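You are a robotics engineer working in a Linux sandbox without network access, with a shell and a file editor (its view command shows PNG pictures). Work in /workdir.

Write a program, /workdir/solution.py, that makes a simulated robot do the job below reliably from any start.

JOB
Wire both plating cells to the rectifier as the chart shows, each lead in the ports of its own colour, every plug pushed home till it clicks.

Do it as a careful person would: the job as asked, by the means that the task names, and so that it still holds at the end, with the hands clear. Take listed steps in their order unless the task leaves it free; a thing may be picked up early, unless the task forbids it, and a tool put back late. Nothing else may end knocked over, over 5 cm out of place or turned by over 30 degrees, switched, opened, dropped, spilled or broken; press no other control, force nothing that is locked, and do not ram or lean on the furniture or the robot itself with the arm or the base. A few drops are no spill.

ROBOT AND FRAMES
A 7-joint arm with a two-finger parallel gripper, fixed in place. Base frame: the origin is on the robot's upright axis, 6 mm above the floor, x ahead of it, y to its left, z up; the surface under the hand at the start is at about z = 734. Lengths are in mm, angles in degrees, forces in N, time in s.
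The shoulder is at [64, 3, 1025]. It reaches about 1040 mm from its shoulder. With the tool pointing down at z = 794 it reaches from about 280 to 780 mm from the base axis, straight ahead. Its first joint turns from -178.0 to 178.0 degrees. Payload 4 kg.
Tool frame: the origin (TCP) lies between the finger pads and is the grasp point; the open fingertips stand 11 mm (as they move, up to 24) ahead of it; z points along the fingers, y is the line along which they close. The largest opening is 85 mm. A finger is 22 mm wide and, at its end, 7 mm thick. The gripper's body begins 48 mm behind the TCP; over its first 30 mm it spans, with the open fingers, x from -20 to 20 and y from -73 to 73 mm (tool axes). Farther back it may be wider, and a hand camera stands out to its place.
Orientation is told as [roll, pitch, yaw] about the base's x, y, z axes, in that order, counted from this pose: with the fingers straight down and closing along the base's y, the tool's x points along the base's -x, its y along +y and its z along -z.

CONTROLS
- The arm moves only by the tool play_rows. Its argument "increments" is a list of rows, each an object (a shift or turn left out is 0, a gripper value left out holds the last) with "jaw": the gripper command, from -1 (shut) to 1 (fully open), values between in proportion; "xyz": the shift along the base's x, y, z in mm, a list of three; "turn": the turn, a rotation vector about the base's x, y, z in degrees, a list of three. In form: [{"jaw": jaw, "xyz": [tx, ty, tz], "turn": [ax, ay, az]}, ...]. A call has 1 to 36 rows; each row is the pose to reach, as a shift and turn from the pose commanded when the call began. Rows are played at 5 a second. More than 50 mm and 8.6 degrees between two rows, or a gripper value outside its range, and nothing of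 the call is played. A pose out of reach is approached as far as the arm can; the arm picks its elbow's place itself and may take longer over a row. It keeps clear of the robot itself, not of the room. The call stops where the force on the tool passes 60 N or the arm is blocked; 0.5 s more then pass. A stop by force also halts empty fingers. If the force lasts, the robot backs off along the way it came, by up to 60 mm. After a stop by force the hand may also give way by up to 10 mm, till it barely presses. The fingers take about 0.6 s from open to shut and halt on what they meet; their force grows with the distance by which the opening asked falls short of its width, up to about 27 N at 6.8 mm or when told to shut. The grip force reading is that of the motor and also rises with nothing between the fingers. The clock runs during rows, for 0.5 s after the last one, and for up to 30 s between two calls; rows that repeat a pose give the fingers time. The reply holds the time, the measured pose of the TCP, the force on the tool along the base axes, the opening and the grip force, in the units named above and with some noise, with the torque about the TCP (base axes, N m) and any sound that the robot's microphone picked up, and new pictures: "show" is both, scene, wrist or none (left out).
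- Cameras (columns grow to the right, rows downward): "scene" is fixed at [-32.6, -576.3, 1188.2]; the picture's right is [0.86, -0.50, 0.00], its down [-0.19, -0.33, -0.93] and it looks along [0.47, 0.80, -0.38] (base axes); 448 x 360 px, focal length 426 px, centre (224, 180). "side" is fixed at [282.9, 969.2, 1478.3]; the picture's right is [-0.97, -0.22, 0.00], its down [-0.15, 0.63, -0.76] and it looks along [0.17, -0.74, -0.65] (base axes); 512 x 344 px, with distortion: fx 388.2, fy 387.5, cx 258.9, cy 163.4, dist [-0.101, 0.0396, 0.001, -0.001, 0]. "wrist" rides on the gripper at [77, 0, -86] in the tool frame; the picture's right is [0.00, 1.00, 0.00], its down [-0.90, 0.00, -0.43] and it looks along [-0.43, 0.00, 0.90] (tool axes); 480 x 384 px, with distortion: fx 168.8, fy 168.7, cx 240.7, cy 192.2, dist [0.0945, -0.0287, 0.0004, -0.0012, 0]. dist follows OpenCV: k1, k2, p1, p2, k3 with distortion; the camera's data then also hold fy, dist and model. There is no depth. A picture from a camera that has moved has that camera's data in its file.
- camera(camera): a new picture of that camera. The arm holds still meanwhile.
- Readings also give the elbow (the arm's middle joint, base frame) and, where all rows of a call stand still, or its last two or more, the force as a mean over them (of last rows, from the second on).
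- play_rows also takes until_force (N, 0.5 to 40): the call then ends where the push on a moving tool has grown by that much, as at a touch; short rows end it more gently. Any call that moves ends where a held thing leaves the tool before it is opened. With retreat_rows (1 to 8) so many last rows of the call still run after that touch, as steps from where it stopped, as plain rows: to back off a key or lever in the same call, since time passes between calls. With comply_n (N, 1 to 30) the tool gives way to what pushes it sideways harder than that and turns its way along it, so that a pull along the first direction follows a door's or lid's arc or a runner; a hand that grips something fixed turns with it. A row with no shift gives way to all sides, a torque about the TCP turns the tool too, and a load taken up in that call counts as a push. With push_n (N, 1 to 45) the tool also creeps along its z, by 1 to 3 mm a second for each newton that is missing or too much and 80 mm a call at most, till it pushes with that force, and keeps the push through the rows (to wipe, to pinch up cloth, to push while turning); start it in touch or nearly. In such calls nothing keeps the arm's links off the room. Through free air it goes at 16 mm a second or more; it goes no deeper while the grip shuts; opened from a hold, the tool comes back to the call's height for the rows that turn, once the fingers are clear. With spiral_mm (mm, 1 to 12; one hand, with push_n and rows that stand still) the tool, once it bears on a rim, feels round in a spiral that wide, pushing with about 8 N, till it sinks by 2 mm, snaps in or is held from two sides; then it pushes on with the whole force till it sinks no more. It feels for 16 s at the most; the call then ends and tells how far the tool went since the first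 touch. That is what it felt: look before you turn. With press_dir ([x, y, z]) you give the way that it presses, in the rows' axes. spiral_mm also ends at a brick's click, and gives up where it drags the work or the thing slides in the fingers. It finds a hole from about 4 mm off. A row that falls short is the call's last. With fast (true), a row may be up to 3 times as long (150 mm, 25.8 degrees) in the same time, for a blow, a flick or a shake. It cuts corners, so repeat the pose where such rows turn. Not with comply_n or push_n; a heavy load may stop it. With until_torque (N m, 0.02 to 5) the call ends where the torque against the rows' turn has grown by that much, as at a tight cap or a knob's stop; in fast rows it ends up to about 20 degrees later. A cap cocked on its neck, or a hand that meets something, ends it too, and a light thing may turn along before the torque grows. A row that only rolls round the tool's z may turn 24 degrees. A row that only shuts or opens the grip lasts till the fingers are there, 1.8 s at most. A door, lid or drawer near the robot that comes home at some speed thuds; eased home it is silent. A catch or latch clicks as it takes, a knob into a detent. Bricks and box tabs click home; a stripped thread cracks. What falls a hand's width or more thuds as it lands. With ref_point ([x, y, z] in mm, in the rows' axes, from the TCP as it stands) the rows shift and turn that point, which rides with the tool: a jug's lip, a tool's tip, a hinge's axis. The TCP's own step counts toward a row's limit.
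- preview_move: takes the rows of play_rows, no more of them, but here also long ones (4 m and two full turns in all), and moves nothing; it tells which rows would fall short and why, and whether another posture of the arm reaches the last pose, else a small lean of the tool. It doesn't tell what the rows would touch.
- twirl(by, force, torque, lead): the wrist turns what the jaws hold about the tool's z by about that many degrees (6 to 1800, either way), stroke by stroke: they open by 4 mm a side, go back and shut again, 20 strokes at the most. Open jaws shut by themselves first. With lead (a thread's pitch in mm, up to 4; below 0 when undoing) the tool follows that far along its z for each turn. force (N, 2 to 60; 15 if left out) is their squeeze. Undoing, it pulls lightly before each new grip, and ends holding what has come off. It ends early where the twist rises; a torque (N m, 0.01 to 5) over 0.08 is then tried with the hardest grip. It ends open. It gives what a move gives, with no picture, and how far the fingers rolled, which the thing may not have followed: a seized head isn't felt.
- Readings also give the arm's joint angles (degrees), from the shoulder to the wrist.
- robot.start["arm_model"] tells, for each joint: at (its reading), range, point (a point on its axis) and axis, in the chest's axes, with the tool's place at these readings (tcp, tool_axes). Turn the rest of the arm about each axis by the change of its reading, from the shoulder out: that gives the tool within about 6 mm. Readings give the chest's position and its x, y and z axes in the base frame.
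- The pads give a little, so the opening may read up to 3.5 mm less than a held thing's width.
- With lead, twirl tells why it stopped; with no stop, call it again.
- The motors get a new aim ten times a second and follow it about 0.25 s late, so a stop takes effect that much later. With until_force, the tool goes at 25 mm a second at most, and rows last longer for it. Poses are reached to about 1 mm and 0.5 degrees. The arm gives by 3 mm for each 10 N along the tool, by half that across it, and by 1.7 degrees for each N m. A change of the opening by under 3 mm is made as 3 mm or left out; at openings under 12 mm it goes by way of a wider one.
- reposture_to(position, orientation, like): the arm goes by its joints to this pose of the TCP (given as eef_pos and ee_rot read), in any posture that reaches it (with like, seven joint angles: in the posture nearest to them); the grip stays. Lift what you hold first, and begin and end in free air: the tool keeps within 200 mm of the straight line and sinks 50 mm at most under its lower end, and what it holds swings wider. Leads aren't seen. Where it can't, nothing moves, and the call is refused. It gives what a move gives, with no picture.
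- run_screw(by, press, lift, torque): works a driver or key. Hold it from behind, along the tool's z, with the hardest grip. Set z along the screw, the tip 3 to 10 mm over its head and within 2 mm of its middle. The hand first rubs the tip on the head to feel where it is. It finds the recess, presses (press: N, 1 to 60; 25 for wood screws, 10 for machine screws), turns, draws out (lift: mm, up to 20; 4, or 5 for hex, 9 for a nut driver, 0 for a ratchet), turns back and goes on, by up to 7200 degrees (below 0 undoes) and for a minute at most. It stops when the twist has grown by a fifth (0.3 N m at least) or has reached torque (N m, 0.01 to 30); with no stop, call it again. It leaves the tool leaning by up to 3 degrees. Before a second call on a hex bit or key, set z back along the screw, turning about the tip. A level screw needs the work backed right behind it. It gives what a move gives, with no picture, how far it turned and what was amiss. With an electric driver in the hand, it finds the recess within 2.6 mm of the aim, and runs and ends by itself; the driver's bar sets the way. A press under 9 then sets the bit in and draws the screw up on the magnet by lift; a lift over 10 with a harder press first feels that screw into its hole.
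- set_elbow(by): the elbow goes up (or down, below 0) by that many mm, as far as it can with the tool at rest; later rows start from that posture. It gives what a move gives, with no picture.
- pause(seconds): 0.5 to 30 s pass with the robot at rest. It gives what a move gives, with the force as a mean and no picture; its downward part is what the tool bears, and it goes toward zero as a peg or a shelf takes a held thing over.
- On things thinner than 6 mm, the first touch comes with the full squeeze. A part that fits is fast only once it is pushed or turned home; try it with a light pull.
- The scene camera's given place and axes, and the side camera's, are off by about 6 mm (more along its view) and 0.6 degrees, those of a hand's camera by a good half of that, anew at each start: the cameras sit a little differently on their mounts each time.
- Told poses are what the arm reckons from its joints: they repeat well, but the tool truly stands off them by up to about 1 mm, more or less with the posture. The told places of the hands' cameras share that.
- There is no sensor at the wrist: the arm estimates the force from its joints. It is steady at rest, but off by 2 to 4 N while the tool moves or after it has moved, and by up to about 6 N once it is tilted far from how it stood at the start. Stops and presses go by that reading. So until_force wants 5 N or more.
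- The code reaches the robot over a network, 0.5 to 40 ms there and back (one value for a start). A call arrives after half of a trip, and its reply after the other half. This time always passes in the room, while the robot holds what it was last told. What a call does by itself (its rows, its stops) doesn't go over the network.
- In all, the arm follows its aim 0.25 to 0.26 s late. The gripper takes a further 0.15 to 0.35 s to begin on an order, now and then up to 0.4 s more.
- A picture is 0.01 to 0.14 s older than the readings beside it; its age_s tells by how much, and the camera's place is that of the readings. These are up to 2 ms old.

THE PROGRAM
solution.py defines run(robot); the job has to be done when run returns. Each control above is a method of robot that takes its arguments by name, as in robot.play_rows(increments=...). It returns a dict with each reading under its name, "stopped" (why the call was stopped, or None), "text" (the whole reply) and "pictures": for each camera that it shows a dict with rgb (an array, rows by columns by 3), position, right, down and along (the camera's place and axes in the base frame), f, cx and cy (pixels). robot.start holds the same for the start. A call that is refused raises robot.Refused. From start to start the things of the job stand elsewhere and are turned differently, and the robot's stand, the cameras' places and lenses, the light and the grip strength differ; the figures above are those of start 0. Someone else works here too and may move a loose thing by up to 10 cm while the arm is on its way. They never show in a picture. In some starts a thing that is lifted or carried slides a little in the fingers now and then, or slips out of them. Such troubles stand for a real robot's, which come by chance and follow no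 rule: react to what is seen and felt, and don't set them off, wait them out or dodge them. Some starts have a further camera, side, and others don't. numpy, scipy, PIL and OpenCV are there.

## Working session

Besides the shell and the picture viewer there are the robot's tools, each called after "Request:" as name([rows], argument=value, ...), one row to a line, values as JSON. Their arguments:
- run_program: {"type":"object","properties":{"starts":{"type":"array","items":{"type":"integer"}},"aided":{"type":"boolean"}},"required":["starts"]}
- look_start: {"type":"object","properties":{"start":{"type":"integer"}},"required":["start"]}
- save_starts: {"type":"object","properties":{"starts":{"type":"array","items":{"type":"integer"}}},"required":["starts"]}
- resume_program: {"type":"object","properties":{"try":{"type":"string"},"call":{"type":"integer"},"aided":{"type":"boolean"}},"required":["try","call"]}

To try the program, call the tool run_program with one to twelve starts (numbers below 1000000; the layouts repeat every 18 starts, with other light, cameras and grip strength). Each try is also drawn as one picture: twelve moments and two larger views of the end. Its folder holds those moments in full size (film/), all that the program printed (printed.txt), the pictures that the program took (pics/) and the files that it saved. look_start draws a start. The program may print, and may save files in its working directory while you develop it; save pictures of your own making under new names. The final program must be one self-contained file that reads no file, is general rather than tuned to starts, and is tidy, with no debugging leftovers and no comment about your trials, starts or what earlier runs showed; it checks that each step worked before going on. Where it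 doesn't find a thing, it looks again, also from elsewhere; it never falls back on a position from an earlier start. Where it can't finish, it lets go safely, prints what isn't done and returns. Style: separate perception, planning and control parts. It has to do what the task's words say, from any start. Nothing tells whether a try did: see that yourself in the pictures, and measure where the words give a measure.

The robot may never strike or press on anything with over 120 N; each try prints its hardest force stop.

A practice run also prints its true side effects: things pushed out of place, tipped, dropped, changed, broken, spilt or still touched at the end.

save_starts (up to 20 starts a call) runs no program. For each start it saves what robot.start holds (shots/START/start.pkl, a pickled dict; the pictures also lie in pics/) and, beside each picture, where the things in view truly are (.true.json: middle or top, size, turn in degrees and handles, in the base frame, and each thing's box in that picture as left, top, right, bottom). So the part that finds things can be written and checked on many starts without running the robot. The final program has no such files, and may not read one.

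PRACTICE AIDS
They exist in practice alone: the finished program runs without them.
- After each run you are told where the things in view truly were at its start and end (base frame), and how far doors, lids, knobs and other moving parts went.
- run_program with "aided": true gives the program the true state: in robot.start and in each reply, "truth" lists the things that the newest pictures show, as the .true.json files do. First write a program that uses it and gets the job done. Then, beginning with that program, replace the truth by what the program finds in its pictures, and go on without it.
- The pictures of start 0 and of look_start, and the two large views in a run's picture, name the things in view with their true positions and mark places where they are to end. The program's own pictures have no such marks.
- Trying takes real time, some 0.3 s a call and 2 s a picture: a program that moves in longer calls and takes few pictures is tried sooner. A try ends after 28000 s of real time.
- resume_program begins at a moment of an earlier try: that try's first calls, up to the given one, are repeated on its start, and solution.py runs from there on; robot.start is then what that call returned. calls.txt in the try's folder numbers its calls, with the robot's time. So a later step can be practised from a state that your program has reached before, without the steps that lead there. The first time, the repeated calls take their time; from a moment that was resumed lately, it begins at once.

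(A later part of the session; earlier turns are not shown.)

```bash
cd /workdir && cat exp/harness.py dev.py steps.py t11.py t12.py ed.py; ls runs/023_start88 | head -20; head -60 runs/023_start88/trace.txt | cut -c1-200
```

```text
# ---- development harness (not part of the final program) ----
import pickle as _pk, time as _tm, builtins as _bi, copy as _cp, traceback as _tb
class _Rec:
    def __init__(s, robot):
        s._r=robot; s.start=robot.start; s.Refused=robot.Refused; s.log=[('start',{},robot.start)]; s.f=open('trace.txt','w'); s.notes=[]
    def __getattr__(s, name):
        def call(**kw):
            try: rep=getattr(s._r,name)(**kw)
            except s.Refused as e:
                s.log.append((name,kw,('refused',str(e)))); print(len(s.log)-1,name,'REFUSED',e,file=s.f); raise
            s.log.append((name,kw,rep))
            if 'eef_pos' in rep:
                extra={k:v for k,v in rep.items() if k not in('t','eef_pos','ee_rot','contact_force','ft_torque','width','grasp_force','joint angles','elbow','chest position','chest axes','pictures','text','truth','arm_model','stopped','mean force') and not k.startswith(('joints allow','stopped in'))}
                print(len(s.log)-1,rep['t'],{k:v for k,v in kw.items() if k not in('increments','press_dir','position','orientation','like')} or '',rep['eef_pos'],rep['ee_rot'],'F',rep['contact_force'],'w',rep['width'],rep['grasp_force'],'q',[round(x) for x in rep['joint angles']],(rep['stopped'] or '')[:70],extra or '',file=s.f,flush=True)
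            else: print(len(s.log)-1,name,file=s.f,flush=True)
            return rep
        return call
_run=run; _plan=plan_step; _R=[]
def plan_step(leads,room,*a):
    r=_R[0]; step=None
    try: step=_plan(leads,room,*a)
    finally:
        r.notes.append((len(r.log),_plain(room.bench),[[(p.colour,p.frame.origin,p.frame.yaw,p.score,room.bench.ports.index(p.port) if p.port else None,p.cord) for p in l] for l in leads]))
        print('leads',' '.join('%s[%s]'%(l[0].colour[0],' '.join('W%d'%p.place[1] if p.port else '%d,%d,%d:%.1f'%(*p.place[:2],p.frame.yaw,p.score) for p in l)) for l in leads))
    s=step; p=s.plug; h='%s(%d,%d,%d)'%(p.colour[0],*p.place[:2],p.frame.yaw); gr=s.grip if isinstance(s,PlugIn) else s.hold.grip; g=' g%d/%d/%d'%(gr.lean,gr.along,gr.above_bench); g='' if g==' g20/-4/1' else g
    print('STEP',len(r.notes)-1,h+'>%d'%s.port.place[1]+('L%d'%s.lane if s.lane else '')+('D' if s.draw_back else '')+g if isinstance(s,PlugIn) else 'SHIFT '+h+'k%d(%d,%d,%d)>(%d,%d,%+d)'%(s.hold.link,*s.way[0].tcp[:2],s.way[0].yaw,*s.way[-1].tcp[:2],s.way[-1].yaw-s.way[0].yaw)+g)
    if p.dip and isinstance(s,PlugIn): print('DIP',round(p.dip),g)
    return step
_try=Hand._try_pin; _psh=Hand._push
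def _t(s,port,aside):
    d=_try(s,port,aside); print('probe',aside,s._pin_from(port),s.arm.force); return d
def _p(s,most):
    a=s.arm.pose.tcp; c=_psh(s,most); print('push',s.arm.pose.tcp-a,round(c,1),s._clicked()); return c
_in=Hand._pin_is_in
def _i(s):
    k=len(_R[0].log); c=_in(s); print('swing',round(float(np.ptp([s.arm.bench.frame.inward(e[2]['eef_pos'])[1] for e in _R[0].log[k:]])),1),c); return c
Hand._try_pin=_t; Hand._push=_p; Hand._pin_is_in=_i
def _plain(b): return (b.frame.origin,b.frame.yaw,b.mount,[u.foot for u in b.units],[(p.place,p.colour,p.metal,p.unit,p.wired) for p in b.ports])
def run(robot):
    global print
    np.set_printoptions(precision=1,suppress=True,linewidth=170)
    r=_Rec(robot); _R.append(r); t0=_tm.time(); Job.MOST_STEPS=_MOST
    def print(*a,**k):
        if 'file' in k: return _bi.print(*a,**k)
        _bi.print('##',*a,file=r.f,flush=True)
        if str(a[0])[:1].isupper() and not str(a[0])[:2].isupper(): _bi.print(len(r.log),*a)
    try: _run(r)
    except Exception: _bi.print(_tb.format_exc()[-700:])
    finally:
        _pk.dump(r.log,open('log.pkl','wb')); _pk.dump(r.notes,open('notes.pkl','wb')); _bi.print('steps',len(r.notes),'real',round(_tm.time()-t0),'cpu',round(_tm.process_time()))
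import glob, pickle, json, sys, cv2, numpy as np, time
from mont import montage
np.set_printoptions(precision=2,suppress=True,linewidth=170)
for _f in sorted(glob.glob('/workdir/src/*.py')): exec(compile(open(_f).read(),_f,'exec'),globals())
def log(name): return pickle.load(open(glob.glob(f'/workdir/runs/{name}/log.pkl')[0],'rb'))
def views_of(L,bench):
    out=[];w=85;last=None
    for i,(n,kw,r) in enumerate(L):
        if isinstance(r,tuple): continue
        if 'width' in r: w=r['width'];last=r
        if n=='camera' and 'wrist' in r['pictures']:
            v=View(r['pictures']['wrist'],bench,(np.array(last['eef_pos']),Rotation.from_euler('xyz',last['ee_rot'],degrees=True).as_matrix()@TOOL_DOWN),w); v.call=i; v.truth=r.get('truth'); v.reply=last; out.append(v)
    return out
def u8(x,g=150): 
    x=np.clip(np.asarray(x,float)*g,0,255).astype(np.uint8); return np.ascontiguousarray(x[...,::-1]) if x.ndim==3 else x
def big(x,k): return cv2.resize(x,None,fx=k,fy=k,interpolation=cv2.INTER_CUBIC)
def calib(name,nv=12):
    L=log(name); bench=Bench(Frame(ROUGH_BENCH_Z*UP)); V=views_of(L,bench)
    f=find_rectifier(V[0]); bench.frame=Frame(bench.frame.outward(f.origin),f.yaw)
    bench.units=[Unit(np.zeros(3),RECTIFIER_PORTS,RECTIFIER_BOXES)]+[Unit(np.array([-80,s*260.,0]),CELL_PORTS,CELL_BOXES) for s in (1,-1)]
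    S=[]
    for i,v in enumerate(V[1:1+nv]):
        S+=sight_ports(v,bench.units[i//4],40 if i%4==0 else 10)
        if S: adjust_bench(bench,S)
    S=[s for v in V[1:1+nv] for u in bench.units for s in sight_ports(v,u,0)]
    return L,bench,V,S,adjust_bench(bench,S)

def known(name):
    o,y,m=pickle.load(open('calib.pkl','rb'))[name]; bench=Bench(Frame(o,y),m)
    bench.units=[Unit(np.zeros(3),RECTIFIER_PORTS,RECTIFIER_BOXES)]+[Unit(np.array([-80,s*260.,0]),CELL_PORTS,CELL_BOXES) for s in (1,-1)]
    return bench,views_of(log(name),bench)

def show_map(m,leads,k=1):
    e=m.cords; im=np.clip(255*(1-e[...,0:1]*[1,1,0]-np.maximum(e[...,1:2],.6*m.plugs[...,1:2])*[1,1,1]-e[...,2:3]*[1,.3,.1]),0,255).astype(np.uint8)[::-1,::-1].copy()
    im=big(im,k)
    def px(p):
        c=np.moveaxis(m._cells(np.asarray(p)),0,-1); return np.round(((np.array(e.shape[:2])-.5-c)*k-.5)[...,::-1]).astype(np.int32)
    for a,b in leads:
        cv2.polylines(im,[px(a.cord)],False,(255,128,0),1)
        for p in (a,b): cv2.arrowedLine(im,px(p.tail),px(p.frame.outward([31,0,0])),(0,200,0) if p.score>.4 else (255,0,255),1,tipLength=.3)
    show_map.px=px
    return im
def truth_plugs(bench,V):
    T={tuple(np.round(np.array(t['centre'])/3)):t for v in V for t in v.truth or [] if 'plug' in t['name']}.values()
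    return [Frame(bench.frame.inward(t['centre'])-3*ahead(t['yaw']+90-bench.frame.yaw),t['yaw']+90-bench.frame.yaw) for t in T]
def err(p,T):
    if not T: return ''
    q=min(T,key=lambda f:np.linalg.norm(f.origin-p.place)); d=q.inward(p.place)
    return '(%.1f %.1f %.0f)'%(d[0],d[1],wrap(p.frame.yaw-q.yaw)) if np.linalg.norm(d)<20 else '(?)'

class Run:
    def __init__(s,name):
        s.dir=glob.glob(f'/workdir/runs/{name}')[0]; s.L=log(name); s.notes=pickle.load(open(s.dir+'/notes.pkl','rb'))
        s.bench=s.bench_at(0); s.V=views_of(s.L,s.bench); s.shoulder=s.bench.frame.inward(np.add(s.L[0][2]['chest position'],s.L[0][2]['arm_model']['point'][1]))
    def bench_at(s,k):
        o,y,m,feet,ports=s.notes[k][1]; b=Bench(Frame(o,y),m)
        b.units=[Unit(feet[0],RECTIFIER_PORTS,RECTIFIER_BOXES)]+[Unit(f,CELL_PORTS,CELL_BOXES) for f in feet[1:]]
        b.ports=[Port(*p) for p in ports]; return b
    def survey(s,k):
        if len(s.notes[k])>3: return [v for v in s.V if v.call in s.notes[k][3]]
        return [v for v in s.V if v.call<s.notes[k][0]][-8:]
    def leads(s,k,b=None):
        b=b or s.bench_at(k); out=[]
        for l in s.notes[k][2]:
            a,c=[Plug(c,Frame(o,y),sc,None if p is None else b.ports[p],None,cord) for c,o,y,sc,p,cord in l]; a.partner,c.partner=c,a; out.append((a,c))
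        return out
    def view(s,call): return min(s.V,key=lambda v:abs(v.call-call))
def mosaic(views,xs=np.arange(20,-480,-1.6),ys=np.arange(500,-500,-1.6),z=7.):
    P=grid(xs,ys,[z]); best=np.zeros(P.shape[:2]); out=np.zeros(P.shape)
    for v in views:
        rgb,seen=v.read(P,v.rgb,v.free); w=(seen>.99)/np.linalg.norm(P-v.place,axis=-1); out[w>best]=rgb[w>best]; best=np.maximum(w,best)
    return u8(out,170)
from dev import *
r=Run(sys.argv[1]); ks=[int(a) for a in sys.argv[3:]] or range(len(r.notes)); ims=[]
import re
lab={int(l.split()[2]):' '.join(l.split()[2:])[:60] for l in open(r.dir+'/trace.txt') if l.startswith('## STEP')}
px=lambda p:np.round(np.stack([(500-np.asarray(p)[...,1])/1.6,(20-np.asarray(p)[...,0])/1.6],-1)).astype(np.int32)
for k in ks:
    im=mosaic(r.survey(k))
    for a,b in r.leads(k):
        for q in px(a.cord)[::2]: cv2.circle(im,q,1,(255,128,0),-1)
        for p in (a,b):
            if not p.port: cv2.arrowedLine(im,px(p.place),px(p.frame.outward([45,0,0])),(0,200,0) if p.score>.45 else (255,0,255),1,tipLength=.3)
    ims.append(im)
cv2.imwrite(f'v/{sys.argv[2]}.png',montage(ims,3,[lab.get(k,k) for k in ks]))
from dev import *
# re-run lead finding on recorded surveys:  t11.py run k...
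r=Run(sys.argv[1]); ims=[]
for k in map(int,sys.argv[2:]):
    b=r.bench_at(k); m=LeadMap(r.survey(k)); m0=LeadMap.__new__(LeadMap); m0.__dict__=dict(m.__dict__); m0.cords=m.cords.copy()
    leads=[l for c in COLOURS for l in find_leads(m,c,b)]
    print(k,' '.join('%s[%s]'%(l[0].colour[0],' '.join('W%d'%p.place[1] if p.port else '%d,%d,%d:%.1f'%(*p.place[:2],p.frame.yaw,p.score) for p in l)) for l in leads))
    ims.append(show_map(m0,leads,2)[60:380,280:1000])
cv2.imwrite('v/a.png',montage(ims,2,sys.argv[2:]))
from t9 import *
# planner on recorded states: t12.py run:k ...
ims=[];labs=[]
for a in sys.argv[1:]:
    name,ks=a.split(':'); r=Run(name)
    for k in map(int,ks.split(',')):
        b=r.bench_at(k); m=LeadMap(r.survey(k)); leads=[l for c in COLOURS for l in find_leads(m,c,b)]; t=time.time()
        s=plan_step(leads,Room(b,r.shoulder)); print(name,k,describe(s),'%.0fs'%(time.time()-t))
        res=s.result if isinstance(s,PlugIn) else outcome(s)[0]
        im=cv2.addWeighted(draw(b,leads),.35,draw(b,[l if s.plug not in l else (res,res.partner) for l in leads]),.65,0); ims.append(im); labs.append(f'{name[-2:]}:{k}')
cv2.imwrite('v/a.png',montage(ims,3,labs))
def sub(f,a,b):
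    import glob
    f=glob.glob(f'/workdir/src/{f}*')[0] if f[0].isdigit() else f
    s=open(f).read(); assert s.count(a)==1,(f,a,s.count(a)); open(f,'w').write(s.replace(a,b))
calls.txt
film
film.png
log.pkl
notes.pkl
pics
printed.txt
solution.py
trace.txt
1 reposture_to REFUSED it found no way there; nothing moved
2 2.0  [426.5, 144.7, 1079.9] [-0.1, -10.1, 21.9] F [2.6, 0.4, -0.5] w 85.2 0.2 q [85, 38, 112, 98, -43, 90, -131]  
3 15.9  [426.3, 143.4, 1080.5] [0.1, -10.0, 21.8] F [3.0, 0.9, -0.5] w 85.2 0.2 q [-40, 30, -95, 95, -144, -80, -35]  
4 17.0  [500.4, 174.4, 1079.2] [-0.2, -24.6, 22.1] F [2.6, 2.0, 1.2] w 85.2 0.0 q [-38, 30, -92, 98, -134, -64, -40]  
5 camera
6 20.9  [500.3, 375.1, 904.5] [-0.2, -21.8, 33.2] F [2.9, 0.7, 1.3] w 85.2 0.0 q [6, 48, -63, 96, -114, -54, -59]  
7 camera
8 22.9  [547.1, 368.3, 907.9] [0.2, -15.1, 67.8] F [0.7, 0.1, 0.0] w 85.2 0.1 q [1, 60, -74, 77, -122, -68, -4]  
9 camera
10 25.8  [491.0, 428.3, 886.7] [-0.2, -25.2, -2.2] F [3.3, -0.5, 1.3] w 85.2 0.1 q [30, 49, -48, 84, -113, -65, -99]  
11 camera
12 27.7  [525.2, 398.4, 866.8] [-0.3, -25.2, 33.3] F [2.9, 0.0, -0.7] w 85.2 0.0 q [10, 51, -57, 95, -106, -48, -64]  
13 camera
14 29.6  [287.2, 555.6, 906.0] [-0.2, -22.1, 32.4] F [3.7, 1.6, 2.0] w 85.2 0.1 q [45, 49, -57, 86, -113, -65, -86]  
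15 camera
16 31.6  [335.9, 542.0, 908.0] [-0.2, -15.1, 67.7] F [2.7, 1.4, -0.2] w 85.2 0.1 q [30, 56, -70, 81, -118, -67, -36]  
17 camera
18 34.5  [282.3, 606.6, 888.8] [-0.2, -25.2, -2.6] F [1.9, 0.1, 2.8] w 85.2 0.0 q [64, 59, -44, 60, -117, -83, -110]  
19 camera
20 36.1  [317.2, 574.6, 866.6] [-0.3, -24.9, 32.7] F [3.1, 2.5, 1.1] w 85.2 0.1 q [46, 53, -52, 85, -107, -61, -88]  
21 camera
22 39.8  [565.7, 117.4, 907.3] [-0.2, -22.2, 32.6] F [2.4, 0.2, -0.2] w 85.2 0.0 q [-35, 46, -71, 106, -120, -45, -28]  
23 camera
24 42.5  [616.2, 103.2, 909.6] [-0.1, -14.8, 67.5] F [3.2, 0.1, -1.9] w 85.2 0.1 q [-31, 62, -79, 81, -125, -71, 23]  
25 camera
26 45.4  [562.3, 167.5, 890.0] [0.1, -25.1, -2.6] F [2.4, 1.6, 0.0] w 85.2 0.1 q [-9, 38, -50, 108, -111, -44, -84]  
27 camera
28 47.3  [597.8, 135.6, 867.0] [-0.2, -25.1, 32.6] F [2.3, 0.4, -0.4] w 85.2 0.1 q [-31, 53, -68, 105, -108, -42, -36]  
29 camera
30 49.9  [660.5, 34.6, 951.2] [0.3, -0.1, 32.6] F [2.6, 1.3, -0.1] w 24.4 0.0 q [-18, 55, -57, 56, -137, -87, 6]  
31 camera
32 52.5  [524.7, 248.2, 950.8] [0.1, -0.1, 32.5] F [1.7, -0.2, 1.5] w 24.4 0.1 q [-1, 46, -58, 76, -142, -78, -24]  
33 camera
34 54.2  [390.1, 459.7, 950.6] [-0.1, 0.0, 32.5] F [2.5, 1.2, -0.9] w 24.4 0.1 q [31, 49, -53, 67, -142, -81, -46]  
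35 camera
36 56.0  [226.4, 658.2, 938.3] [-0.3, -9.0, 32.6] F [3.9, 1.2, -0.5] w 24.4 0.0 q [65, 58, -46, 44, -134, -84, -63]  
37 camera
38 58.0  [118.7, 589.6, 950.0] [-0.1, 0.0, 32.6] F [1.3, 0.4, -1.0] w 24.4 0.0 q [64, 52, -51, 59, -142, -84, -74]  
39 camera
40 59.9  [254.9, 374.5, 950.7] [0.0, -0.1, 32.6] F [3.1, -0.7, 0.8] w 24.4 0.0 q [23, 34, -62, 98, -148, -68, -61]  
41 camera
42 61.7  [388.9, 163.2, 950.5] [0.1, -0.1, 32.6] F [2.2, 2.8, 1.2] w 24.4 0.1 q [-22, 31, -71, 108, -148, -65, -28]  
43 camera
44 64.2  [525.5, -50.9, 951.2] [-0.2, -0.1, 32.6] F [1.7, 2.3, 0.4] w 24.4 0.1 q [-44, 43, -67, 89, -139, -75, 4]  
45 camera
## leads r[-153,147,-8:0.9 -163,68,-9:1.0] r[-141,-425,13:0.9 -159,-347,13:0.9] b[-156,-110,-27:0.8 -161,-193,-17:0.7] b[-94,347,18:0.7 -122,422,19:0.9] y[-119,-71,0:0.9 -104,7,0:0.9] y[-55,59,1:0.9 -
## STEP 0 b(-161,-193,-17)>-303L-230
46 88.0  [525.6, 172.5, 831.8] [0.0, -19.8, 14.6] F [1.1, 1.0, -0.1] w 24.4 0.1 q [4, 34, -25, 114, -129, -21, -54]  
47 camera
48 89.0  [525.7, 172.2, 817.3] [-0.1, -19.8, 14.6] F [0.5, 0.9, 1.9] w 24.4 0.0 q [7, 35, -21, 115, -126, -18, -57]  
49 92.2 {'until_force': 8.0} [525.9, 173.4, 771.8] [-0.1, -19.8, 14.6] F [3.3, 0.6, 1.3] w 24.4 0.0 q [16, 40, -8, 117, -118, -8, -67]  
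50 94.0  [525.8, 173.5, 771.8] [-0.1, -19.8, 14.6] F [3.6, 1.0, 1.7] w 13.9 39.7 q [16, 40, -8, 117, -118, -8, -67]  
51 101.8 {'until_force': 12.0} [511.6, 88.1, 826.1] [-0.3, -19.8, 24.8] F [1.1, 3.0, -0.1] w 13.9 40.3 q [-18, 34, -35, 121, -125, -17, -36]  
52 109.5 {'until_force': 12.0} [618.6, 98.3, 804.0] [-0.1, -19.9, 32.5] F [2.2, 1.3, 1.2] w 13.9 39.7 q [-22, 50, -44, 100, -127, -30, -17]  
53 110.4  [624.4, 101.1, 804.2] [-0.1, -19.9, 32.5] F [1.5, 0.4, -0.4] w 13.9 39.9 q [-22, 51, -45, 98, -127, -31, -16]  
54 111.1  [624.5, 100.7, 804.4] [-0.1, -19.9, 32.5] F [1.5, 0.3, -0.5] w 13.9 40.0 q [-22, 51, -45, 98, -127, -31, -16]  
55 114.5 {'until_force': 17.0} [637.5, 108.8, 804.9] [-0.1, -19.5, 32.5] F [-6.0, -2.4, 3.1] w 13.9 39.5 q [-20, 53, -45, 95, -128, -34, -15]  
56 115.4  [637.3, 108.9, 804.6] [-0.2, -20.0, 32.4] F [4.9, 1.7, -1.1] w 13.9 39.4 q [-20, 52, -45, 96, -128, -32, -16]  
## probe (0, 0) [ 9.4 -0.2 -0.1] [ 5.  -1.2 -1.1]
57 116.1  [637.2, 109.1, 804.6] [-0.4, -20.0, 32.1] F [4.3, -1.7, -1.9] w 13.9 39.7 q [-20, 52, -44, 96, -128, -32, -17]  
```

```bash
cd /workdir && python steps.py 023_start88 a 0 1 2 3 4 7 8 11 21 && grep -E "^## leads" runs/023_start88/trace.txt | sed -E 's/.*(b\[W-30[^]]*\]|b\[[^]]*W-30[0-9]*\]).*/\1/' | cut -c1-60 | head -30; cat t9.py sim.py
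```

```text
## leads r[-153,147,-8:0.9 -163,68,-9:1.0] r[-141,-425,13:0.
b[W-303 -125,-116,9:0.9]
b[W-303 -125,-184,29:0.7]
b[-127,-185,31:0.7 W-303]
b[W-303 -118,-198,13:0.6]
b[W-303 -119,-208,8:0.0]
b[-118,-199,14:0.6 W-303]
b[-117,-209,2:0.5 W-303]
b[-147,-230,-23:0.7 W-303]
b[-147,-230,-24:0.8 W-303]
b[W-303 -144,-217,-11:0.0]
b[-147,-230,-23:0.7 W-303]
b[W-303 -148,-230,-23:0.7]
b[-147,-230,-25:0.7 W-303]
b[-147,-230,-26:0.7 W-303]
b[-147,-230,-25:0.8 W-303]
b[-147,-229,-26:0.8 W-303]
b[W-303 -147,-230,-23:0.7]
b[-147,-230,-24:0.7 W-303]
b[-147,-230,-26:0.8 W-303]
b[W-303 -147,-229,-24:0.8]
b[-146,-229,-37:0.8 W-303]
b[-146,-229,-35:0.8 W-303]
b[W-303 -141,-215,-22:0.0]
b[-146,-228,-38:0.8 W-303]
b[W-303 -146,-228,-36:0.8]
b[W-303 -148,-225,-40:0.0]
b[-146,-228,-38:0.8 W-303]
b[-147,-228,-36:0.8 W-303]
b[W-303 -140,-206,-11:0.0]
from layouts import *
def describe(s):
    p=s.plug; h='%s(%d,%d,%d)'%(p.colour[0],*p.place[:2],p.frame.yaw)
    if isinstance(s,PlugIn): return h+'>%d'%s.port.place[1]+('L%d'%s.lane if s.lane else '')+('D' if s.draw_back else '')
    return 'SHIFT'+h+'k%d(%d,%d,%d l%d c%.1f z%d)>(%d,%d,%+d)'%(s.hold.link,*s.way[0].tcp[:2],s.way[0].yaw,s.way[0].lean,s.hold.cost,s.way[1].tcp[2],*s.way[-1].tcp[:2],s.way[-1].yaw-s.way[0].yaw)
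def play(n,ims=None):
    r=First(n); b=r.bench; leads=r.leads(0,b); out=[]
    for k in range(25):
        if all(p.wired for p in b.ports): break
        room=Room(b,r.shoulder); t=time.time()
        try: s=plan_step(leads,room)
        except Trouble as e: out.append('X'); continue
        out.append(describe(s))
        if ims is not None: ims.append((draw(b,leads),out[-1]))
        if isinstance(s,PlugIn): res=s.result; s.port.wired=True
        else: res=outcome(s)[0]; b.attempts.append(s.way[0].tcp)
        leads=[l if s.plug not in l else (res,res.partner) for l in leads]
    print(n,len(out),' '.join(out))
if __name__=='__main__':
    ims=[]
    for n in map(int,sys.argv[1:]): ims=[]; play(n,ims)
    cv2.imwrite('v/a.png',montage([i[0] for i in ims],3,[i[1] for i in ims]))
import dev
from t9 import *
def noisy(fn,rng,plug,moved_port):
    k,f=dev.STIFFNESS,dev.PLUG_FRICTION
    dev.STIFFNESS*=np.exp(.3*rng.normal()); dev.PLUG_FRICTION*=np.exp(.3*rng.normal())
    res=fn(); dev.STIFFNESS,dev.PLUG_FRICTION=k,f
    q=res.partner
    if not q.port:
        s=min(1,(np.linalg.norm(q.place-plug.partner.place)+.5*abs(wrap(q.frame.yaw-plug.partner.frame.yaw)))/50)
        a=Pose(q.place,q.frame.yaw); res=predict(q,0,[a,Pose(a.tcp+s*7*rng.normal(size=3)*[1,1,0],a.yaw+s*9*rng.normal())])[0].partner
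    return res
def episode(n,seed):
    rng=np.random.default_rng(100*n+seed); r=First(n); b=r.bench; leads=r.leads(0,b); out=[]; m=np.zeros(6)
    if seed:
        for i,l in enumerate(leads):
            c=chain_of(l[0]); mid=c.mean(); c2=mid+(c-mid)*np.exp(.12j*rng.normal())-abs(15*rng.normal())+15j*rng.normal(); p=lead_from(c2,l[0].colour,(None,None))
            if distance_to_boxes(lead_outline(p),b.boxes)>8: leads[i]=(p,p.partner)
    for k in range(26):
        if all(p.wired for p in b.ports): break
        room=Room(b,r.shoulder)
        try: s=plan_step(leads,room)
        except Trouble as e: out.append('X'); m[3]+=1; break
        out.append(describe(s)); others=other_leads(s.plug,leads); m[4]+=sum(weaving(s.plug,o) for o in others)
        if isinstance(s,PlugIn):
            way=by_lane(Pose(s.plug.place,s.plug.frame.yaw),Pose(s.port.seat.origin),s.lane)
            res=noisy(lambda:predict(s.plug,0,way,s.port)[0],rng,s.plug,True); s.port.wired=True
            if s.plug.partner.port: m[5]+=coils(res)
        else: res=noisy(lambda:outcome(s)[0],rng,s.plug,False); b.attempts.append(s.way[0].tcp); m[0]+=1; m[1]+=s.hold.link>0; m[2]+=s.hold.cost
        leads=[l if s.plug not in l else (res,res.partner) for l in leads]
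    else: m[3]+=1
    return m,out
if __name__=='__main__':
    for a in sys.argv[1:]: exec('dev.'+a)
    t=time.time(); R={(n,s):episode(n,s) for n in sorted(first_leads()) for s in (0,1)}
    pickle.dump(R,open('/tmp/sim_%s.pkl'%'_'.join(sys.argv[1:]),'wb'))
    print(sys.argv[1:],'shifts,cord,holdcost,dead,weave,coils',np.mean([v[0] for v in R.values()],0),[k for k,v in R.items() if v[0][3]],round(time.time()-t))
```

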